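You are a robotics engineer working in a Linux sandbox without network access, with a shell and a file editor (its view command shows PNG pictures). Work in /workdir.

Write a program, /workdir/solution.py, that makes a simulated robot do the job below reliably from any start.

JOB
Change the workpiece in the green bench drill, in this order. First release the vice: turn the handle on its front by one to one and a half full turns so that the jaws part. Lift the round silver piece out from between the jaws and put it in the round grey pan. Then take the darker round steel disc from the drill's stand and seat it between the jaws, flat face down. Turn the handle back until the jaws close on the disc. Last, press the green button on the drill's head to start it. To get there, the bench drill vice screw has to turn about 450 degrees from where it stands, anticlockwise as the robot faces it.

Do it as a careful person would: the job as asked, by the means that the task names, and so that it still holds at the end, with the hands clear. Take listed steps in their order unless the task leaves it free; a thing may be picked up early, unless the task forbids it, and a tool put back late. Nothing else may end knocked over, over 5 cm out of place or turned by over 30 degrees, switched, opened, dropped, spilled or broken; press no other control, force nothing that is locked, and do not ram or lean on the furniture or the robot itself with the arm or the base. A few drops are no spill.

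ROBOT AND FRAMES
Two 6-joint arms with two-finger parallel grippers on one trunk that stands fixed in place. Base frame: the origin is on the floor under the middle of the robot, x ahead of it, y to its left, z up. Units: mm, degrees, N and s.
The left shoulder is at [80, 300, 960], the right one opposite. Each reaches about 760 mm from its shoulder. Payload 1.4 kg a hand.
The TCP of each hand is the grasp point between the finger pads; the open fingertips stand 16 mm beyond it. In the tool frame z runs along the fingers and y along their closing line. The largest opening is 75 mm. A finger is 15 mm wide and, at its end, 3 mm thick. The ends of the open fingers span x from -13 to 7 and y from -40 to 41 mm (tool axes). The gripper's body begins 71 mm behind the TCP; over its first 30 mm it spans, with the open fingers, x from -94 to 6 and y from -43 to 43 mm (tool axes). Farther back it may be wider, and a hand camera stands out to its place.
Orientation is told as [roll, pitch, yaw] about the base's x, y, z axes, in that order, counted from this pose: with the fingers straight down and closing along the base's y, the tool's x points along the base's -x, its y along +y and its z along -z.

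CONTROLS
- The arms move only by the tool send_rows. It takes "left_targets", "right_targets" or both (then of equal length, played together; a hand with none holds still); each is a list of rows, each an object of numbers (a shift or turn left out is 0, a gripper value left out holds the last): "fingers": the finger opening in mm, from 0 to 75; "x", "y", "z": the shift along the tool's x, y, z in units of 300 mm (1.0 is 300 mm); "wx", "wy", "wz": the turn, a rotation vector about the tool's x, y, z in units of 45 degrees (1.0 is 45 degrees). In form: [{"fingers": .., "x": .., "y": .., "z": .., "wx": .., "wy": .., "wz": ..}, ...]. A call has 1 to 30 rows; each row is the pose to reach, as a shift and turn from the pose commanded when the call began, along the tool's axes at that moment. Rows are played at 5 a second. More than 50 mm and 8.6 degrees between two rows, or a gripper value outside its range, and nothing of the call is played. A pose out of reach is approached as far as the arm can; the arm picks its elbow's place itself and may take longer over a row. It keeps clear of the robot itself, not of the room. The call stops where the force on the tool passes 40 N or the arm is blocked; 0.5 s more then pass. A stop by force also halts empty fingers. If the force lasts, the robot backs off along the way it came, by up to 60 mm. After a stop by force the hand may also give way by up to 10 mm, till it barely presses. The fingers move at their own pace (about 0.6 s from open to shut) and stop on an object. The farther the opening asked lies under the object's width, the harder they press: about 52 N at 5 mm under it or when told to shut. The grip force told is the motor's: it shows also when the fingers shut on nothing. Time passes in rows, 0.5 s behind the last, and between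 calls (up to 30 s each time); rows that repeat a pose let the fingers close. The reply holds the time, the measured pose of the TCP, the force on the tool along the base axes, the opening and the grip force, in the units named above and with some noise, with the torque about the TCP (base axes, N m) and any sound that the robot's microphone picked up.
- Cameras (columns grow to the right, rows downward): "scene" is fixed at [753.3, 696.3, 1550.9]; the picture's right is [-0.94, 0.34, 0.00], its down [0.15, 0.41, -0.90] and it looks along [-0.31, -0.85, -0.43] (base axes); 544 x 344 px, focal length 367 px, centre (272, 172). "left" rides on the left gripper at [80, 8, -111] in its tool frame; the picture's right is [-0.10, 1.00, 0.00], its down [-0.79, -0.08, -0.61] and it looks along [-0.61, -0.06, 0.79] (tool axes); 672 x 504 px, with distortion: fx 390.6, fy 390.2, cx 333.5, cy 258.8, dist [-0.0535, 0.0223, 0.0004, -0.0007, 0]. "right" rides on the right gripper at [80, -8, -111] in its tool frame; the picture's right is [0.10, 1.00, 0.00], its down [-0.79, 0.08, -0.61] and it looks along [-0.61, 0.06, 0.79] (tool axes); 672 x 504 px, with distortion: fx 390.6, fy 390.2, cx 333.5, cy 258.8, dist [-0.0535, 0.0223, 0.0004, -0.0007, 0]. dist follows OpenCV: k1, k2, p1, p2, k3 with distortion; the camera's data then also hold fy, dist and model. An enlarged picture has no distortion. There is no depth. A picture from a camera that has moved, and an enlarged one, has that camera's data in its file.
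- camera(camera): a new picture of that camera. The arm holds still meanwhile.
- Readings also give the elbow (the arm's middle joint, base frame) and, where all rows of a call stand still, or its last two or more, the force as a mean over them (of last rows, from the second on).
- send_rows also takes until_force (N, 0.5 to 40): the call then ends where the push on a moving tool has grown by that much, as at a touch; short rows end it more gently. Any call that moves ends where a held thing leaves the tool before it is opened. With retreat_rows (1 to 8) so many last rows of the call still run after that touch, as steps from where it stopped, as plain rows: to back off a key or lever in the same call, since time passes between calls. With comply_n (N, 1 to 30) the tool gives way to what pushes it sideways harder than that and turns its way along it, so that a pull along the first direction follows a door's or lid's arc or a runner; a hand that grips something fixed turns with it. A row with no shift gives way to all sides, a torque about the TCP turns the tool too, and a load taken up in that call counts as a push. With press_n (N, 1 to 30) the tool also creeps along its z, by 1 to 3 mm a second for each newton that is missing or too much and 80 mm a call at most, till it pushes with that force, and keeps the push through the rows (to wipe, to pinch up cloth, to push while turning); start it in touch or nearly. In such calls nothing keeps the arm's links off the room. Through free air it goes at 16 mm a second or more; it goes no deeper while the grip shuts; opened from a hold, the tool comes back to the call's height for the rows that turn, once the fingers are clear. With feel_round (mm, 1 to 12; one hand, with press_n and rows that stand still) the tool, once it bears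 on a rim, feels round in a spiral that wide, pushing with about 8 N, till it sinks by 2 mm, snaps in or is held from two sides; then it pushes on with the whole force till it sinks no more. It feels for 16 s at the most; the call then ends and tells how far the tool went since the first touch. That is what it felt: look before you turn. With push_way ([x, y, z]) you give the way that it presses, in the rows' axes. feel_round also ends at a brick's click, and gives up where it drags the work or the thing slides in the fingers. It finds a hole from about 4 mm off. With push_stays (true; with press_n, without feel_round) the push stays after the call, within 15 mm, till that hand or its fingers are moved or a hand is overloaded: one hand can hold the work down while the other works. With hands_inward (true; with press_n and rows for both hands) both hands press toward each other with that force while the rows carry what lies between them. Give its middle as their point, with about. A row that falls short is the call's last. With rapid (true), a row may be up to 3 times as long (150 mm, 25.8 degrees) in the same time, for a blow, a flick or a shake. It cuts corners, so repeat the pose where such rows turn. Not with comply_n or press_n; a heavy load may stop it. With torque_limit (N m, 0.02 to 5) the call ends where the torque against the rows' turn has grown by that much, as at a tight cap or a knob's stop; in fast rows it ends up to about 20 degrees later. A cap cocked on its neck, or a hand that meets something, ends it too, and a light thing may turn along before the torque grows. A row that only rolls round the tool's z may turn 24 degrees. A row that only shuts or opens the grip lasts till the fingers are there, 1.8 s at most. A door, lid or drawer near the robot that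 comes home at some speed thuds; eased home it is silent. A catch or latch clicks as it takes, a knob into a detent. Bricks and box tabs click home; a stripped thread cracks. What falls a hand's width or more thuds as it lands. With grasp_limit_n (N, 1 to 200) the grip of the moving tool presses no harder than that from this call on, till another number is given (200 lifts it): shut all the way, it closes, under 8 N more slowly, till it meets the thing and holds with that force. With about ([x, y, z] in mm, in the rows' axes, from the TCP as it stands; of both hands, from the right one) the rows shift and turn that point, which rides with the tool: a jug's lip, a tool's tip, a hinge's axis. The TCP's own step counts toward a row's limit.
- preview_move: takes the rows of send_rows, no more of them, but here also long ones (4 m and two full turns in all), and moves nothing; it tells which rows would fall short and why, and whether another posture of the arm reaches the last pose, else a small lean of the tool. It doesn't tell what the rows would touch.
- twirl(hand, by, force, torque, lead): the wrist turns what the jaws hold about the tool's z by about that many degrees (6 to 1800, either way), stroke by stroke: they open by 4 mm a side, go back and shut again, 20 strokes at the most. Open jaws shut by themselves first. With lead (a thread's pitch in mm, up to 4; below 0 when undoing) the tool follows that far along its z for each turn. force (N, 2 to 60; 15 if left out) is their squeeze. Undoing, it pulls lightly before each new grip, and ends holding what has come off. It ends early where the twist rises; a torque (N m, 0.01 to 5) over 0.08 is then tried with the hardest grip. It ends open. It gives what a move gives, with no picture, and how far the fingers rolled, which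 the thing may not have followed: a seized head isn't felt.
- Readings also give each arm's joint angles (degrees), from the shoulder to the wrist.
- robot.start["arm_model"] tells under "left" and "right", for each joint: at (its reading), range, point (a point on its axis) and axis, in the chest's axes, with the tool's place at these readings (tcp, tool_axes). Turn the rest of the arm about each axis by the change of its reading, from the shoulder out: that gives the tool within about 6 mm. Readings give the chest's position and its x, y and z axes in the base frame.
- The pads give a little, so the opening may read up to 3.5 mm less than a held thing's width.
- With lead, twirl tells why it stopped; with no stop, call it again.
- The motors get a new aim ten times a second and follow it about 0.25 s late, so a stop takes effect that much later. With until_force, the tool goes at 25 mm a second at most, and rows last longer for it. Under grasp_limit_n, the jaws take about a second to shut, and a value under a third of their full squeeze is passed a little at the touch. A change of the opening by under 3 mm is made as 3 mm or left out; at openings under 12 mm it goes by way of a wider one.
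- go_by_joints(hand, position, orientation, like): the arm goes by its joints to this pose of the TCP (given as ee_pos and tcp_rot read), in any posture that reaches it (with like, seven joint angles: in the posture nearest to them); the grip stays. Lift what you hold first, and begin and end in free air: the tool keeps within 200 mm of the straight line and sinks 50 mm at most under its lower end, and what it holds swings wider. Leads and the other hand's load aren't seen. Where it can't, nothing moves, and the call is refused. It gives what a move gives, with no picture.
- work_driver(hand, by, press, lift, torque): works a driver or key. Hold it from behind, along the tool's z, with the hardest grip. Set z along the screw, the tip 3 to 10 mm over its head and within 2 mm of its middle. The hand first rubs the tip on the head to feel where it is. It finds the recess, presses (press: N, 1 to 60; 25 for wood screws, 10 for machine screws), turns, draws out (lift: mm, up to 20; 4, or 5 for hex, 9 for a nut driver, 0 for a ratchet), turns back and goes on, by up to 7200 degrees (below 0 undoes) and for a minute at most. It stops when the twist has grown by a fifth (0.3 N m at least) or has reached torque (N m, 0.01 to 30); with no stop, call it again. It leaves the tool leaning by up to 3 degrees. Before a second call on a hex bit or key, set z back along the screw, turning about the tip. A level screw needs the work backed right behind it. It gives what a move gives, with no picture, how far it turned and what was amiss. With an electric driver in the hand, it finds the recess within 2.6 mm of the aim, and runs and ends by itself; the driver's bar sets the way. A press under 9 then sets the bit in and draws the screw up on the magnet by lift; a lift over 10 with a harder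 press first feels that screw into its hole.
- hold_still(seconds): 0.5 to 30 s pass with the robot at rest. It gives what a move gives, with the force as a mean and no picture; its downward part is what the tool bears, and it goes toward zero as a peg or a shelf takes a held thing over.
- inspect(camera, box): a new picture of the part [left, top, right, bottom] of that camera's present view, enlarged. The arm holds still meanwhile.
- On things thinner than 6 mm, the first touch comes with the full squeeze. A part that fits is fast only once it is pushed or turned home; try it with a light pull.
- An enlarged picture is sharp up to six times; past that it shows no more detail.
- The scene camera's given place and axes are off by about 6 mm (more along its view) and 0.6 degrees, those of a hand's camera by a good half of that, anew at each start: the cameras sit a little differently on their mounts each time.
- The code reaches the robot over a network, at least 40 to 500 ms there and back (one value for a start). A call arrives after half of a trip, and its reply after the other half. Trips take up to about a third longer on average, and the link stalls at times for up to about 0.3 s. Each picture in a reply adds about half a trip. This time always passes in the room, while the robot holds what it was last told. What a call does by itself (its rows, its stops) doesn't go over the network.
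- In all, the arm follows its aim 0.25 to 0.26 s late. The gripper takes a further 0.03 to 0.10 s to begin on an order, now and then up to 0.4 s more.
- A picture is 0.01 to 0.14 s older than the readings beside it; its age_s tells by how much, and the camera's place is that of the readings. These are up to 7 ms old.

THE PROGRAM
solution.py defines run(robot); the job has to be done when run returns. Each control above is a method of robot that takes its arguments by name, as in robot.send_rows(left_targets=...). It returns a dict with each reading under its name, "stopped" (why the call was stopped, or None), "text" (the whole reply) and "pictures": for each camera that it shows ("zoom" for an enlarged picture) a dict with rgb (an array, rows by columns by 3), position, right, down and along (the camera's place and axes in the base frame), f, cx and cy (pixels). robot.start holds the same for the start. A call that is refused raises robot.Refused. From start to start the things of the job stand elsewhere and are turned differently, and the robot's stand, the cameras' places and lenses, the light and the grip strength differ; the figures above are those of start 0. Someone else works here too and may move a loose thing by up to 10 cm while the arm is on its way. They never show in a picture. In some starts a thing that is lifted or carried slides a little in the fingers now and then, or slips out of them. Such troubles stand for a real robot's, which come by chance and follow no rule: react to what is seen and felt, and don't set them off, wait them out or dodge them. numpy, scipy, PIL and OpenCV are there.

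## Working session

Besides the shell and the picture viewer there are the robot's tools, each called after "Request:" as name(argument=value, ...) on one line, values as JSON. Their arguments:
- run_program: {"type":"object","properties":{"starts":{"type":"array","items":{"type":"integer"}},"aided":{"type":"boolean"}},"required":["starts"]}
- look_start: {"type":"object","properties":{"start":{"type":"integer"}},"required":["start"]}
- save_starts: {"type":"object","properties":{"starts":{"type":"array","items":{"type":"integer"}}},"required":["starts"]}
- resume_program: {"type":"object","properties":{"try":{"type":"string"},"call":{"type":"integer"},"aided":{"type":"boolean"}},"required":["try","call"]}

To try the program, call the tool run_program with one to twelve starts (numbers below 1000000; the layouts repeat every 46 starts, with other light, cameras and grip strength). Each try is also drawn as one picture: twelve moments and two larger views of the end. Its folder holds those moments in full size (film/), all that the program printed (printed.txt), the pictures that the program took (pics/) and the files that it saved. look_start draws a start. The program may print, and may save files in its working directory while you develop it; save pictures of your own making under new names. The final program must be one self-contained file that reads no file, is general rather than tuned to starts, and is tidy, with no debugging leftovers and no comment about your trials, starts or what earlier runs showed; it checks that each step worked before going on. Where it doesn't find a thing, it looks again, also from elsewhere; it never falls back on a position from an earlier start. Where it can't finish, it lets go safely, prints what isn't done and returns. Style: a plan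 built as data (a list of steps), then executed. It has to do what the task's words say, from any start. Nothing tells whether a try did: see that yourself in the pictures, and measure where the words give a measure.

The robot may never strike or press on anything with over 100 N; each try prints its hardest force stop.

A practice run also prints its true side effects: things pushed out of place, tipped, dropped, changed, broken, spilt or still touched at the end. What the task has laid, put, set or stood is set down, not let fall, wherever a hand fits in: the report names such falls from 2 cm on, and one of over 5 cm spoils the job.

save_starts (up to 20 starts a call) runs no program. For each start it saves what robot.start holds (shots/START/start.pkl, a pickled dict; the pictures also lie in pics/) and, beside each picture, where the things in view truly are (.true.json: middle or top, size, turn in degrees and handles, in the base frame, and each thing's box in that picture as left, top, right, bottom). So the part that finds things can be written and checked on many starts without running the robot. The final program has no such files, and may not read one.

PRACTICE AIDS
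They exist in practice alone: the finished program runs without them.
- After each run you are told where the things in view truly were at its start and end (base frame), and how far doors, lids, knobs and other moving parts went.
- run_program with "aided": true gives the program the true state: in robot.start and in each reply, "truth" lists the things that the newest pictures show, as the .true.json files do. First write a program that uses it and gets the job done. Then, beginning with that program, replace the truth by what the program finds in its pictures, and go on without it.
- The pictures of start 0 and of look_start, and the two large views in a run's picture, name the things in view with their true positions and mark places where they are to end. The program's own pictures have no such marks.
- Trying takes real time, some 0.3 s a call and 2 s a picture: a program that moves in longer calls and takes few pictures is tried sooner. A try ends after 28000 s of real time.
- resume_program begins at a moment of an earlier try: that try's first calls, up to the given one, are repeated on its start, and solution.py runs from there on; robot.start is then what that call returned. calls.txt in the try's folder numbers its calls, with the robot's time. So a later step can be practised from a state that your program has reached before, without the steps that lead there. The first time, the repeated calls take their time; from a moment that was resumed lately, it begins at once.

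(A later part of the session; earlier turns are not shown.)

```bash
cd /workdir && wc -l src/*.py && cat src/10_geometry.py src/20_model.py
```

```text
  127 src/10_geometry.py
   98 src/20_model.py
  291 src/30_vision.py
  154 src/40_arm.py
  176 src/50_control.py
   89 src/60_bench.py
  144 src/70_worker.py
  265 src/80_skills.py
   21 src/90_plan.py
 1365 total
import collections
import copy
import itertools

import cv2
import numpy as np
from scipy.spatial import ConvexHull
from scipy.spatial.transform import Rotation

X, Y, Z = np.eye(3)


# ---------------------------------------------------------------- geometry

def unit(v):
    v = np.asarray(v, float)
    return v / np.linalg.norm(v, axis=-1, keepdims=True)


def turn(vector):
    """Rotation matrix of a rotation vector in degrees."""
    return cv2.Rodrigues(np.radians(np.asarray(vector, float)))[0]


def turn_vector(rotation):
    return Rotation.from_matrix(rotation).as_rotvec(degrees=True)


def pose(rotation=np.eye(3), position=(0, 0, 0)):
    matrix = np.eye(4)
    matrix[:3, :3], matrix[:3, 3] = rotation, position
    return matrix


def shift(vector):
    return pose(position=vector)


def swing(vector, point):
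    """Rotation about a point."""
    rotation = turn(vector)
    return pose(rotation, point - rotation @ point)


def nudge(step, point=np.zeros(3)):
    """Small motion: three shifts and three turns about a point."""
    return shift(step[:3]) @ swing(step[3:6], point)


def inverse(matrix):
    return pose(matrix[:3, :3].T, -matrix[:3, :3].T @ matrix[:3, 3])


def carry(matrix, points):
    return np.asarray(points, float) @ matrix[:3, :3].T + matrix[:3, 3]


def wrap(degrees):
    return (degrees + 180) % 360 - 180


def lathe(origin, axis, profile, sides=24):
    """Points of a body of revolution; the profile lists (place along the axis, radius)."""
    across = unit(np.cross(axis, Y if abs(axis[1]) < 0.9 else X))
    angles = np.arange(sides)[:, None] * 2 * np.pi / sides
    ring = np.cos(angles) * across + np.sin(angles) * np.cross(axis, across)
    return np.concatenate([np.asarray(origin) + axis * at + ring * radius for at, radius in profile])


def ball(centre, radius, sides=16):
    angles = np.linspace(0, np.pi, sides // 2 + 1)
    return lathe(centre, Z, zip(radius * np.cos(angles), radius * np.sin(angles)), sides)


def block(xs, ys, zs, radius=0.0, sides=12):
    """Points of a box whose edges are rounded, or with four sides chamfered."""
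    rounding = ball((0, 0, 0), 1.0, sides) if radius else np.zeros((1, 3))
    points = []
    for signs in itertools.product((-1, 1), repeat=3):
        corner = [span[sign > 0] - sign * radius for span, sign in zip((xs, ys, zs), signs)]
        points.append(corner + radius * rounding[(rounding * signs > -1e-9).all(1)])
    return np.concatenate(points)


class Solid:
    """A convex body with a finish: 'green', 'plain' (any other colour) or 'shiny'."""

    def __init__(self, name, finish, points):
        self.name, self.finish, self.points = name, finish, np.asarray(points, float)
        hull = ConvexHull(self.points)
        _, first, facet = np.unique(hull.equations.round(4) + 0.0, axis=0, return_index=True, return_inverse=True)
        self.planes = hull.equations[first]
        facet = facet.ravel()
        triangle, corner = np.nonzero(facet[:, None] < facet[hull.neighbors])
        self.edges = np.c_[hull.simplices[triangle, (corner + 1) % 3], hull.simplices[triangle, (corner + 2) % 3]]
        self.sides = np.c_[facet[triangle], facet[hull.neighbors[triangle, corner]]]
        self.sharp = (self.planes[self.sides[:, 0], :3] * self.planes[self.sides[:, 1], :3]).sum(1) < 0.8
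        self.centre = (self.points.min(0) + self.points.max(0)) / 2
        self.radius = np.linalg.norm(self.points - self.centre, axis=1).max()

    def moved(self, matrix):
        other = copy.copy(self)
        other.points, other.centre = carry(matrix, self.points), carry(matrix, self.centre)
        other.planes = self.planes @ inverse(matrix)
        return other


def moved(solids, matrix):
    return [solid.moved(matrix) for solid in solids]


def cast(solids, eye, rays):
    """For unit rays from the eye: which solid each meets first (-1 for none), and how far away."""
    index, depth = np.full(len(rays), -1), np.full(len(rays), np.inf)
    for number, solid in enumerate(solids):
        offset = solid.centre - eye
        near = np.flatnonzero(offset @ offset - np.maximum(rays @ offset, 0) ** 2 < solid.radius ** 2)
        if not len(near):
            continue
        slope = rays[near] @ solid.planes[:, :3].T
        slope[slope == 0] = 1e-12
        reach = -(solid.planes @ np.r_[eye, 1]) / slope
        enter = np.where(slope < 0, reach, -np.inf).max(1)
        leave = np.where(slope > 0, reach, np.inf).min(1)
        hit = (enter < leave) & (enter > 0) & (enter < depth[near])
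        index[near[hit]], depth[near[hit]] = number, enter[hit]
    return index, depth


# ---------------------------------------------------------------- shapes
# The drill's frame has its origin on the floor under the spindle, x along the vice screw away
# from the operator, y to the operator's left and z up.

STAND_TOP = 770.0
PAN_FLOOR = 774.0
BASE_TOP = 829.0
SEAT = 910.0                            # floor of the gap between the jaws
DECK = 928.0                            # flat back of the sliding jaw
JAW_TOP = 931.0
FIXED_FACE, SLIDING_FACE = 20.4, -22.6  # the jaws' faces; the sliding one at zero travel
SCREW_LEAD = 4.0
HUB = np.array([-232.0, 0.0, 905.8])
CRANK_RADIUS = 37.3
BUTTON = np.array([-63.0, 22.5, 1240.3])
LAMP = np.array([-54.0, 0.0, 1280.0])
PIECE_RADIUS = 20.0
PIECE_HEIGHT = {'silver piece': 29.0, 'steel disc': 20.0}
STAND_POSE = pose(turn(20 * Z), (32, 3, 0))
STAND_HALF = np.array([400.0, 235.0])
SCENE_ERROR = [5, 5, 8, 0.5, 0.5, 0.5]  # how far the fixed camera may be from where it is said to be

STAND = Solid('stand', 'green', block((-400, 400), (-235, 235), (730, STAND_TOP))).moved(STAND_POSE)
DRILL = [
    Solid('bed', 'green', block((-180, 70), (-55.5, 55.5), (850, 881.5), 8)),
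    Solid('slide', 'plain', block((-100, 30), (-42, 42), (875, SEAT))),
    Solid('fixed plate', 'plain', block((FIXED_FACE, 27.8), (-54.8, 54.8), (900, 928.5))),
    Solid('fixed jaw', 'green', np.r_[block((27.5, 60), (-55, 55), (870, 929.5), 5, 4),
                                      block((27.5, 70), (-55, 55), (870, 914), 5, 4)]),
    Solid('label', 'plain', block((-115, -45), (-55.8, -40), (857.5, 873.5))),
    Solid('swivel', 'green', lathe((-40, 0, 0), Z, [(820, 78), (836, 78)], 32)),
    Solid('base', 'green', block((-110, 283), (-122, 122), (765, BASE_TOP), 21)),
    Solid('foot', 'green', lathe((180, 0, 0), Z, [(815, 70), (1024, 38.5)])),
    Solid('column', 'shiny', lathe((180, 0, 0), Z, [(1000, 33), (1200, 33)])),
    Solid('head', 'green', block((-50, 250.5), (-65, 65), (1170, 1350), 19.5)),
    Solid('cover', 'green', block((-80.5, 419), (-91, 91), (1309, 1416), 27.5)),
    Solid('name plate', 'plain', block((-80.8, 0), (-55, 55), (1350, 1380))),
    Solid('start button', 'green', lathe(BUTTON, X, [(0, 11.8), (20, 11.8)])),
    Solid('stop button', 'shiny', lathe(BUTTON * (1, -1, 1), X, [(0, 11.8), (20, 11.8)])),
    Solid('chuck', 'shiny', lathe((0, 0, 0), Z, [(1061, 13.4), (1125, 21.6), (1190, 21.6)])),
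    Solid('bit', 'shiny', lathe((0, 0, 0), Z, [(1001, 1.9), (1070, 1.9)], 8)),
    Solid('collar', 'shiny', lathe(HUB, X, [(19.2, 21.5), (38.8, 21.5)])),
    Solid('neck', 'shiny', lathe(HUB, X, [(0, 10.8), (25, 10.8)])),
    Solid('hub', 'shiny', ball(HUB, 15.9)),
]
# Known only roughly: they hide things and are kept clear of, but are not matched to pictures.
SURROUNDINGS = [
    STAND,
    Solid('feed lever', 'shiny', np.r_[ball((60, -85, 1230), 26), ball((-78, -98, 1345), 22)]),
    Solid('motor', 'green', lathe((330, 0, 0), Z, [(1140, 80), (1310, 80)])),
    Solid('post', 'green', lathe((325, 345, 0), Z, [(700, 35), (1600, 35)], 8)),
]
SLIDING_JAW = [
    Solid('deck', 'green', block((-171, -50), (-49, 49), (883, DECK), 9)),
    Solid('sliding jaw', 'green', block((-66.8, -30.8), (-54.8, 54.8), (911, JAW_TOP), 5, 4)),
    Solid('sliding plate', 'plain', block((-30.8, SLIDING_FACE), (-54.8, 54.8), (911.5, 928.5))),
]
CRANK = [
    Solid('weight', 'shiny', ball(HUB - 25 * Z, 13.8)),
    Solid('bar', 'shiny', lathe(HUB, Z, [(0, 6.7), (35, 6.7)], 12)),
    Solid('knob', 'shiny', ball(HUB + CRANK_RADIUS * Z, 10.9)),
    Solid('peg', 'shiny', lathe(HUB + CRANK_RADIUS * Z, X, [(-44.8, 5.5), (-41, 7.2), (-28, 9), (-7, 4.8)], 12)),
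]
PIECES = {name: Solid(name, 'shiny', lathe((0, 0, 0), Z, [(0, 18.5), (1.5, 20), (height - 1.5, 20), (height, 18.5)], 32))
          for name, height in PIECE_HEIGHT.items()}
MATCHED = {solid.name for solid in DRILL + SLIDING_JAW}
PAN_PROFILE = [(0, 64.5), (39.3, 70.2)]
PAN = Solid('pan', 'plain', lathe((0, 0, 0), Z, PAN_PROFILE, 40))
PAN_RINGS = lathe((0, 0, 0), Z, PAN_PROFILE + [(at, radius - 4) for at, radius in PAN_PROFILE], 16).reshape(4, 16, 3)
PAN_WALL = [Solid('pan', 'plain', PAN_RINGS[:, [side - 1, side]].reshape(-1, 3)) for side in range(16)]
TRUNK = [
    Solid('trunk', 'plain', block((-70, 130), (-390, 390), (850, 925))),
    Solid('trunk', 'plain', lathe((0, 0, 0), Z, [(0, 70), (850, 70)], 12)),
    Solid('trunk', 'plain', lathe((-10, 0, 0), Z, [(900, 35), (1700, 35)], 12)),
]

# Sections through a finger in the tool's frame: z, x of its back, its thickness, its back's set-off.
FINGER_SECTIONS = [(14.5, -5.5, 2.5, 0), (-10, -28, 6.4, 0.8), (-31, -47, 14.6, 2.4), (-55, -62, 24.8, 2), (-61, -62, 24.8, 2)]
FINGER_EDGE = 6.5                       # x of the finger's straight edge
FINGER_END = 16.0
FINGERS = [(side, Solid('finger', 'shiny', [(x, side * y, z) for z, back, thick, set_off in FINGER_SECTIONS[first:first + count]
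                                            for x, y in ((FINGER_EDGE, 0), (FINGER_EDGE, thick), (back, thick), (back, set_off))]))
           for side in (1, -1) for first, count in ((0, 2), (1, 2), (2, 3))]
PALM = [
    Solid('palm', 'plain', block((-94, 7), (-64, 64), (-83, -60))),
    Solid('palm', 'plain', lathe((-44, 0, 0), Z, [(-200, 31), (-83, 31)], 12)),
]


def crank_pose(angle):
    """The crank turned anticlockwise, as the operator faces it, from where its peg is on top."""
    return swing(-angle * X, HUB)


def hand_solids(opening):
    return [finger.moved(shift(side * opening / 2 * Y)) for side, finger in FINGERS] + PALM
```

```bash
cd /workdir && cat src/30_vision.py src/40_arm.py
```

```text
# ---------------------------------------------------------------- pictures

def sample(image, pixels):
    """Interpolated values of an image at pixel positions of shape (rows, columns, 2)."""
    places = (pixels - 0.5).astype(np.float32)
    return cv2.remap(image, places[..., 0], places[..., 1], cv2.INTER_LINEAR, borderMode=cv2.BORDER_REPLICATE)


def greenness(rgb):
    """Near 1 on the machine's green paint and near 0 on everything else."""
    red, green, blue = np.moveaxis(rgb, -1, 0)
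    return np.clip(((green - 0.7 * red - 0.3 * blue) / (green + 12) - 0.07) / 0.13, 0, 1)


class View:
    """A picture without distortion, and the pose that its camera reports."""

    def __init__(self, picture):
        self.focal = np.array([picture['f'], picture.get('fy', picture['f'])])
        self.middle = np.array([picture['cx'], picture['cy']])
        rgb = np.ascontiguousarray(picture['rgb'])
        if picture.get('dist') is not None:
            matrix = np.array([[self.focal[0], 0, self.middle[0]], [0, self.focal[1], self.middle[1]], [0, 0, 1]])
            rgb = cv2.undistort(rgb, matrix, np.asarray(picture['dist'], float))
        self.rgb = cv2.GaussianBlur(rgb.astype(np.float32), (0, 0), 0.7)
        self.size = np.array(rgb.shape[1::-1])
        axes = np.c_[picture['right'], picture['down'], picture['along']]
        self.pose = pose(Rotation.from_matrix(axes).as_matrix(), picture['position'])

    def project(self, points):
        """Pixels of points given in the camera's frame."""
        return self.middle + self.focal * points[..., :2] / np.maximum(points[..., 2:], 1e-3)

    def rays(self, pixels):
        return unit(np.c_[(pixels - self.middle) / self.focal, np.ones(len(pixels))])

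    def holds(self, pixels, border=3):
        return ((pixels > border) & (pixels < self.size - border)).all(-1)

    def edge_field(self, blur):
        """Per pixel: the direction of its edge (as a doubled angle) and the slope of its greenness."""
        dx, dy = (cv2.Sobel(self.rgb, -1, *order) / (8 * self.rgb.mean(2, keepdims=True) + 160) for order in ((1, 0), (0, 1)))
        doubled = np.dstack([(dx * dx - dy * dy).sum(2), 2 * (dx * dy).sum(2)])
        doubled /= np.linalg.norm(doubled, axis=2, keepdims=True) + 0.05 ** 2
        green = greenness(cv2.GaussianBlur(self.rgb, (0, 0), 0.8))
        slope = np.dstack([cv2.Sobel(green, -1, 1, 0), cv2.Sobel(green, -1, 0, 1)]) / 2
        field = cv2.GaussianBlur(np.dstack([doubled, slope]), (0, 0), blur)
        field[[0, -1]] = field[:, [0, -1]] = 0
        return field


class Outline:
    """Points on the visible edges of solids that are given in a camera's frame."""

    def __init__(self, view, solids, wanted, spacing=5.0):
        rows = [np.zeros((0, 4))]
        for number, solid in enumerate(solids):
            if not wanted(solid):
                continue
            facing = (solid.planes[:, 3] > 0)[solid.sides]
            chosen = (facing[:, 0] != facing[:, 1]) | (facing.all(1) & solid.sharp & (solid.finish != 'shiny'))
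            edges = solid.edges[chosen]
            ends = solid.points[edges]
            length = np.linalg.norm(ends[:, 0] - ends[:, 1], axis=1)
            direction = (ends[:, 0] - ends[:, 1]) / length[:, None]
            seen = length * np.linalg.norm(np.cross(direction, unit(ends.mean(1))), axis=1)
            steps = np.cumsum(seen * view.focal[0] / np.maximum(ends[..., 2].mean(1), 60) / spacing)
            marks = np.arange(0.5, steps[-1] if len(steps) else 0)
            which = np.searchsorted(steps, marks)
            begins = np.r_[0, steps][which]
            rows.append(np.c_[np.full(len(marks), number), edges[which], (marks - begins) / (steps[which] - begins)])
        rows = np.concatenate(rows)
        self.owner, self.ends, self.share = rows[:, 0].astype(int), rows[:, 1:3].astype(int), rows[:, 3:]
        points = self.points(solids)
        self.pixels = view.project(points)
        along = view.project(self.points(solids, 1e-3)) - self.pixels + 1e-12
        self.normals = unit(along[:, ::-1] * (1, -1))
        self.keep((points[:, 2] > 30) & view.holds(self.pixels))
        distance = np.linalg.norm(self.points(solids), axis=1)
        met = [cast(solids, np.zeros(3), view.rays(self.pixels + side * self.normals)) for side in (-1.2, 1.2)]
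        slack = 1.0 + 6 * distance / view.focal[0]
        own = [index == self.owner for index, _ in met]
        hidden = [~mine & (depth < distance - slack) for mine, (_, depth) in zip(own, met)]
        paint = np.array([float(solid.finish == 'green') for solid in solids] + [0.5])
        self.contrast = paint[met[1][0]] - paint[met[0][0]]
        names = np.array([solid.name for solid in solids] + [''])
        seam = (met[0][0] != met[1][0]) & (names[met[0][0]] == names[met[1][0]])
        self.keep((own[0] | own[1]) & ~hidden[0] & ~hidden[1] & ~seam)

    def keep(self, mask):
        for name, values in list(vars(self).items()):
            setattr(self, name, values[mask])

    def points(self, solids, further=0.0):
        every = np.concatenate([solid.points for solid in solids])
        first = np.cumsum([0] + [len(solid.points) for solid in solids])[self.owner]
        share = self.share + further
        return every[first + self.ends[:, 0]] * (1 - share) + every[first + self.ends[:, 1]] * share

    def scores(self, view, field, solids, motions):
        """How well the outline lies on the picture's edges after each of the motions."""
        across, down = self.normals.T
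        pattern = np.c_[across ** 2 - down ** 2, 2 * across * down, self.contrast[:, None] * self.normals]
        points = np.c_[self.points(solids), np.ones(len(pattern))].astype(np.float32)
        return np.concatenate([
            sample(field, view.project(points @ batch[:, :3].transpose(0, 2, 1))).reshape(len(batch), -1) @ pattern.ravel()
            for batch in np.array_split(np.asarray(motions, np.float32), len(motions) // 500 + 1)])

    def matches(self, view, reach, count=4):
        """The picture's best edges along each normal: their offsets in pixels and their strengths."""
        offsets = np.arange(-reach - 3.0, reach + 4.0)
        line = self.pixels[:, None] + offsets[:, None] * self.normals[:, None]
        along = self.normals[:, None, ::-1] * (1, -1)
        colour = np.mean([sample(view.rgb, line + side * along) for side in (-1.5, 0, 1.5)], axis=0)
        level = colour.mean(2)
        slope = np.linalg.norm(colour[:, 2:] - colour[:, :-2], axis=2) / (level[:, 2:] + level[:, :-2] + 40)
        green = greenness(colour)
        step = (green[:, 6:] + green[:, 5:-1] - green[:, 1:-5] - green[:, :-6]) / 2
        before, middle, after = slope[:, 1:-3], slope[:, 2:-2], slope[:, 3:-1]
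        sign = self.contrast[:, None]
        agree = np.clip(step * np.sign(sign) / 0.5, -1, 1)
        gate = np.where(sign == 0, 0.6, np.where(abs(sign) == 1, 0.2 + 0.8 * agree, 0.5 + 0.5 * agree)).clip(0.03)
        strength = middle ** 2 / (middle ** 2 + 0.07 ** 2) * gate * (middle >= before) * (middle > after)
        strength *= view.holds(line[:, 3:-3])
        place = offsets[3:-3] + 0.5 * (after - before) / np.maximum(2 * middle - before - after, 1e-6)
        best = np.argsort(-strength, axis=1)[:, :count]
        return np.take_along_axis(place, best, 1).clip(-reach, reach), np.take_along_axis(strength, best, 1)


Fit = collections.namedtuple('Fit', 'values covariance support count')


def align(views, build, wanted, spread, start=None, reaches=(12, 6, 3)):
    """Adjust parameters until the model's edges lie on those of the pictures.

    build(parameters) gives, for each view, the solids in that camera's frame; spread is how far
    each parameter may be from zero, or their covariance. The result tells what share of
    how many outline points the pictures bear out.
    """
    values = np.zeros(len(spread)) if start is None else np.array(start, float)
    prior = np.linalg.inv(spread if np.ndim(spread) == 2 else np.diag(np.square(spread)))
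    for reach in reaches:
        scenes = build(values)
        outlines = [Outline(view, solids, wanted) for view, solids in zip(views, scenes)]
        seen = [number for number, outline in enumerate(outlines) if len(outline.owner)]
        if not seen:
            return Fit(values, np.linalg.inv(prior), 0.0, 0)
        found = [outlines[n].matches(views[n], reach) for n in seen]
        offsets, strengths = (np.concatenate(part) for part in zip(*found))
        columns = []
        for step in np.eye(len(values)) * 0.01:
            changed = build(values + step)
            columns.append(np.concatenate([
                ((views[n].project(outlines[n].points(changed[n])) - outlines[n].pixels) * outlines[n].normals).sum(1)
                for n in seen]) / 0.01)
        jacobian, change = np.array(columns).T, np.zeros(len(values))
        for width in np.geomspace(reach / 2, max(reach / 8, 0.8), 12):
            misses = offsets - (jacobian @ change)[:, None]
            weights = strengths * np.exp(-0.5 * (misses / width) ** 2)
            weights /= weights.sum(1, keepdims=True) + 0.15
            trust = 0.25 / max(width, 1.0) ** 2
            information = trust * (jacobian.T * weights.sum(1)) @ jacobian + prior
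            pull = trust * jacobian.T @ (weights * misses).sum(1) - prior @ (values + change)
            change += np.linalg.solve(information, pull)
        values = values + change
    support = (strengths * np.exp(-0.5 * (misses / 1.2) ** 2)).max(1).mean()
    return Fit(values, np.linalg.inv(information), float(support), len(offsets))


def best_apart(places, scores, distance, count):
    """The highest-scoring places that lie at least the distance apart, as indices."""
    scores, chosen = np.array(scores, float), []
    while len(chosen) < count and np.isfinite(scores).any():
        chosen.append(int(scores.argmax()))
        scores[np.linalg.norm(places - places[chosen[-1]], axis=1) < distance] = -np.inf
    return chosen


def grid(*axes):
    return np.stack(np.meshgrid(*axes, indexing='ij'), -1).reshape(-1, len(axes))


def shifts(vectors):
    matrices = np.tile(np.eye(4), (len(vectors), 1, 1))
    matrices[:, :3, 3] = vectors
    return matrices


def is_matched(solid):
    return solid.name in MATCHED


def find_drill(view, robot_solids):
    """Where the drill stands in a picture of the whole scene: (fit, pose in the base frame), best first."""
    to_camera, field = inverse(view.pose), view.edge_field(1.8)
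    machine = DRILL + SLIDING_JAW + [STAND]
    offsets = grid(np.arange(-144, 150, 12), np.arange(-144, 150, 12), [0])
    motions = shifts(offsets @ to_camera[:3, :3].T)
    places, scores = [], []
    for x, y, yaw in grid((550, 850), (-300, 0, 300), np.arange(-105, 106, 5)):
        solids = moved(machine, to_camera @ pose(turn(yaw * Z), (x, y, 0)))
        outline = Outline(view, solids, lambda solid: True, 7)
        if len(outline.owner):
            places.append(offsets + (x, y, yaw))
            scores.append(outline.scores(view, field, solids, motions))
    places, found = np.concatenate(places), []
    blockers = moved(robot_solids, to_camera)
    for x, y, yaw in places[best_apart(places * (1, 1, 5), np.concatenate(scores), 40, 6)]:
        def stance(values):
            return pose(turn((yaw + values[8]) * Z), (x + values[6], y + values[7], 0))

        fit = align([view], lambda values: [moved(machine, nudge(values) @ to_camera @ stance(values)) + blockers],
                    lambda solid: is_matched(solid) or solid.name == 'stand', SCENE_ERROR + [20, 20, 4], None, (8, 6, 4, 3))
        found.append((fit, stance(fit.values)))
    return sorted(found, key=lambda entry: -(entry[0].support - 0.15) * entry[0].count)


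def lock_on(view, solids, blockers, wanted, spread, random, frame=np.eye(4)):
    """Fit the small motion, told in a frame, that brings solids from where they are expected to where they are seen."""
    def build(values):
        return [moved(solids, frame @ nudge(values) @ inverse(frame)) + blockers]

    scene = solids + blockers
    outline = Outline(view, scene, wanted, 8)
    starts = [np.zeros(6)]
    if len(outline.owner) > 10:
        guesses = random.multivariate_normal(np.zeros(6), 1.5 * spread, 10000)
        motions = shifts(guesses[:, :3])
        motions[:, :3, :3] = Rotation.from_rotvec(guesses[:, 3:], degrees=True).as_matrix()
        starts.append(guesses[outline.scores(view, view.edge_field(3), scene, frame @ motions @ inverse(frame)).argmax()])
    fits = [align([view], build, wanted, spread, start, (12, 7, 4, 3)) for start in starts]
    return max(fits, key=lambda fit: fit.support - 0.001 * fit.values @ np.linalg.solve(spread, fit.values))


class Sight:
    """A view whose camera has a known place in the drill's frame; sure if the view itself bears that out."""

    def __init__(self, view, to_camera, blockers, sure=True):
        self.view, self.to_camera, self.blockers, self.sure = view, to_camera, blockers, sure

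    def scene(self, solids):
        return moved(solids, self.to_camera) + self.blockers

    def fit(self, build, others, spread, reaches=(8, 5, 3)):
        """Align the solids that build(values) gives, in the drill's frame, among the others."""
        rest, names = self.scene(others), {solid.name for solid in build(np.zeros(len(spread)))}
        return align([self.view], lambda values: [moved(build(values), self.to_camera) + rest],
                     lambda solid: solid.name in names, spread, None, reaches)

    def colours(self, solid, others, points):
        """The colours at those of the points on a solid that are in plain view, and their share."""
        seen = carry(self.to_camera, points)
        pixels = self.view.project(seen)
        index, _ = cast(self.scene([solid] + others), np.zeros(3), unit(seen))
        plain = (index == 0) & self.view.holds(pixels) & (seen[:, 2] > 30)
        return sample(self.view.rgb, pixels[None])[0][plain], plain.mean()

    def search(self, solid, others, places, count=5):
        """The likeliest of the places for an upright round solid, each refined: [(merit, place)], best first."""
        view, rest = self.view, self.scene(others)
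        seen = carry(self.to_camera, places + solid.centre)
        inside = view.holds(view.project(seen), -20) & (seen[:, 2] > 60)
        if not inside.any():
            return []
        places, scale = places[inside], view.focal[0] / np.median(seen[inside, 2])
        field, scores = view.edge_field(float(np.clip(1.5 * scale, 1.0, 4.0))), np.full(len(places), -np.inf)
        spacing = float(np.clip(solid.radius * scale / 10, 1.5, 6))
        _, cell = np.unique(places // 40, axis=0, return_inverse=True)
        for members in (np.flatnonzero(cell.ravel() == number) for number in range(cell.max() + 1)):
            middle = places[members].mean(0)
            solids = [solid.moved(self.to_camera @ shift(middle))]
            outline = Outline(view, solids, lambda _: True, spacing)
            if len(outline.owner) > 8:
                outline.contrast = 2 * abs(outline.contrast) * np.sign(outline.contrast)
                motions = shifts((places[members] - middle) @ self.to_camera[:3, :3].T)
                scores[members] = outline.scores(view, field, solids, motions) / (len(outline.owner) + 10)
        top = lathe(solid.points[:, 2].max() * Z, Z, [(0, share * solid.points[:, 0].max()) for share in (0.25, 0.55, 0.8)], 16)
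        behind = [cast(rest, np.zeros(3), unit(carry(self.to_camera, places + point))) for point in top[-16::4]]
        distance = np.linalg.norm(carry(self.to_camera, places + top.mean(0)), axis=1)
        scores[np.all([depth < distance - solid.radius for _, depth in behind], axis=0)] = -np.inf
        found = []
        for place in places[best_apart(places, scores, 12, count)]:
            fit = self.fit(lambda values: [solid.moved(shift(place + (*values, 0)))], others, [5, 5],
                           np.clip(np.array([5, 3, 2]) * scale, 3, 14).round())
            place = place + (*fit.values, 0)
            colours, share = self.colours(solid.moved(shift(place)), others, place + top)
            if share > 0.25:
                found.append((fit.support * (1 - greenness(colours).mean()) * min(1, 0.5 + share), place))
        return sorted(found, key=lambda entry: -entry[0])


# ---------------------------------------------------------------- arms

TOOL_DOWN = np.diag([-1.0, 1.0, -1.0])
TURNING_JOINTS = [0, 1, 3, 4, 5, 6]
DIRECTIONS = unit(np.r_[[Z, -Z], lathe((0, 0, 0), Z, [(0, 1)], 24), lathe((0, 0, 0), Z, [(1, 1), (-1, 1)], 8),
                        lathe((0, 0, 0), Z, [(2.4, 1), (-2.4, 1), (1, 2.4), (-1, 2.4)], 4)]).astype(np.float32)


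def tool_axes(azimuth, tilt, roll=0.0):
    """Fingers tilted from straight down toward an azimuth, then rolled about themselves."""
    return turn(azimuth * Z) @ turn(-tilt * Y) @ TOOL_DOWN @ turn(roll * Z)


def between(start, end, millimetres, degrees):
    """Poses along the straight way from start (left out) to end, in steps no longer than given."""
    vector, way = turn_vector(end[:3, :3] @ start[:3, :3].T), end[:3, 3] - start[:3, 3]
    count = int(max(np.linalg.norm(way) / millimetres, np.linalg.norm(vector) / degrees)) + 1
    return [pose(turn(vector * k / count) @ start[:3, :3], start[:3, 3] + way * k / count) for k in range(1, count + 1)]


def beads(start, end, radius, count):
    return np.c_[np.linspace(start, end, count), np.full(count, radius)]


class Obstacles:
    """Quick, slightly pessimistic distances from spheres to convex solids."""

    def __init__(self, solids):
        self.extents = np.array([(solid.points @ DIRECTIONS.T).max(0) for solid in solids], np.float32)
        self.low = np.array([solid.points.min(0) for solid in solids])
        self.high = np.array([solid.points.max(0) for solid in solids])

    def clearance(self, spheres, horizon=60.0):
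        centres, radii = spheres[:, :3], spheres[:, 3]
        apart = np.maximum(self.low[:, None] - centres, centres - self.high[:, None]).max(2) - radii
        solid, sphere = np.nonzero(apart < horizon)
        if not len(solid):
            return horizon
        gaps = ((centres.astype(np.float32) @ DIRECTIONS.T)[sphere] - self.extents[solid]).max(1) - radii[sphere]
        return min(horizon, float(gaps.min()))


class Kinematics:
    """One arm's chain of six joints, in the base frame."""

    def __init__(self, start, name):
        model = start['arm_model'][name]
        chest = pose(np.array(start['chest axes']).T, start['chest position'])
        self.home = np.array(model['at'])[TURNING_JOINTS]
        self.low, self.high = np.array(model['range'])[TURNING_JOINTS].T
        self.points = carry(chest, np.array(model['point'])[TURNING_JOINTS])
        self.axes = unit(np.array(model['axis'])[TURNING_JOINTS] @ chest[:3, :3].T)
        self.tool = chest @ pose(Rotation.from_matrix(np.array(model['tool_axes']).T).as_matrix(), model['tcp'])
        twists = np.zeros((6, 4, 4))
        twists[:, :3, :3] = np.cross(np.eye(3), self.axes[:, None])
        twists[:, :3, 3] = np.cross(self.points, self.axes)
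        self.twists, self.squares = twists, twists @ twists

    def chain(self, joints):
        """The tool's pose, and a point and the direction of each joint's axis."""
        angles = np.radians(joints - self.home)[:, None, None]
        links = np.eye(4) + np.sin(angles) * self.twists + (1 - np.cos(angles)) * self.squares
        for k in range(1, 6):
            links[k] = links[k - 1] @ links[k]
        points = (links[:, :3, :3] @ self.points[..., None])[..., 0] + links[:, :3, 3]
        return links[5] @ self.tool, points, (links[:, :3, :3] @ self.axes[..., None])[..., 0]

    def solve(self, target, near, forward=None, spare=3.0):
        """Joint angles near the given ones that put the tool at the target; None if there are none."""
        joints, low = np.array(near, float), self.low + spare + [0, 0, 5, 0, 0, 0]
        for _ in range(40):
            tool, points, axes = (forward or self.chain)(joints)
            miss = np.r_[target[:3, 3] - tool[:3, 3], 200 * cv2.Rodrigues(target[:3, :3] @ tool[:3, :3].T)[0].ravel()]
            if miss @ miss < 0.01:
                return joints
            jacobian = np.c_[np.cross(axes, tool[:3, 3] - points), 200 * axes]
            step = np.degrees(np.linalg.solve(jacobian @ jacobian.T + 60 * np.eye(6), jacobian @ miss))
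            before, joints = joints, np.clip(joints + step * min(1, 25 / np.abs(step).max()), low, self.high - spare)
            if np.abs(joints - before).max() < 0.003:
                break
        return joints if miss @ miss < 0.3 else None


def hand_spheres(opening, camera):
    """Spheres that cover the gripper, in the tool's frame."""
    finger = np.concatenate([
        beads((4.5, 1.5, 14), (4.5, 2, -58), 2, 13), beads((-4, 1.5, 14), (-45, 3, -31), 2, 11),
        beads((2.5, 3.5, -10), (2.5, 21, -54), 4, 6), beads((-24, 3.5, -10), (-56, 20, -45), 4, 6),
        beads((-56, 6, -45), (-88, 6, -56), 7, 4), beads((-88, 20, -56), (-2, 20, -62), 8, 6)])
    finger[:, 1] += opening / 2
    palm = [beads((x, -36, -71), (x, 36, -71), 12, 5) for x in (-5, -31, -57, -83)]
    return np.concatenate([finger, finger * (1, -1, 1, 1), *palm, beads((-44, 0, -100), (-44, 0, -175), 31, 4),
                           beads((-82, 0, -98), (-82, 0, -98), 20, 1), beads((0, 0, camera[2]), camera, 7, 8),
                           beads(camera, camera, 17, 1)])


def link_spheres(chain):
    """Spheres that cover the upper arm, the forearm and the wrist, in the frame of the chain."""
    tool, points, _ = chain
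    wrist = carry(tool, (-44, 0, -170))
    outward = unit(points[4] - carry(tool, (-44, 0, -167)))
    return np.concatenate([beads((points[1] + 2 * points[2]) / 3, points[2], 42, 3), beads(points[2], points[3], 42, 7)[1:],
                           beads(wrist + 45 * outward, wrist + 66 * outward, 39, 2)])


def arm_solids(chain, opening, camera):
    """The whole arm as solids, in the frame of the chain."""
    tool, points, _ = chain
    spheres = link_spheres(chain)
    limbs = [(points[1], points[2], 40), (points[2], points[3], 40), (spheres[-2, :3], spheres[-1, :3], 37),
             (carry(tool, (-20, 0, camera[2])), carry(tool, camera), 12)]
    return moved(hand_solids(opening), tool) + [
        Solid('arm', 'plain', np.r_[ball(start, radius, 8), ball(end, radius, 8)]) for start, end, radius in limbs]


def find_way(start, goal, free, low, high, random):
    """A list of joint postures from start to goal whose straight connections are free, or None."""
    def passable(a, b):
        count = int(np.abs(b - a).max() / 1.5) + 2
        order = sorted(range(1, count), key=lambda k: -(k & -k))
        return all(free(a + (b - a) * k / count) for k in order)

    def grow(tree, toward, stride):
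        nearest = int(np.argmin(np.abs(np.array([node for node, _ in tree]) - toward).sum(1)))
        way = toward - tree[nearest][0]
        node = tree[nearest][0] + way * min(1, stride / max(np.abs(way).max(), 1e-9))
        if free(node) and passable(tree[nearest][0], node):
            tree.append((node, nearest))
            return True
        return False

    def trace(tree):
        nodes, at = [], len(tree) - 1
        while at is not None:
            nodes.append(tree[at][0])
            at = tree[at][1]
        return nodes

    if passable(start, goal):
        return [start, goal]
    trees = [[(start, None)], [(goal, None)]]
    for attempt in range(900):
        this, other = trees[attempt % 2], trees[1 - attempt % 2]
        around = start + (goal - start) * random.random() + random.normal(0, 18 + attempt / 20, 6)
        if grow(this, np.clip(around, low, high), 14) and grow(other, this[-1][0], 360):
            way = trace(trees[0])[::-1] + trace(trees[1])[1:]
            for _ in range(40):
                first, last = sorted(random.integers(0, len(way), 2))
                if last - first > 1 and passable(way[first], way[last]):
                    way = way[:first + 1] + way[last:]
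            return way
    return None
```

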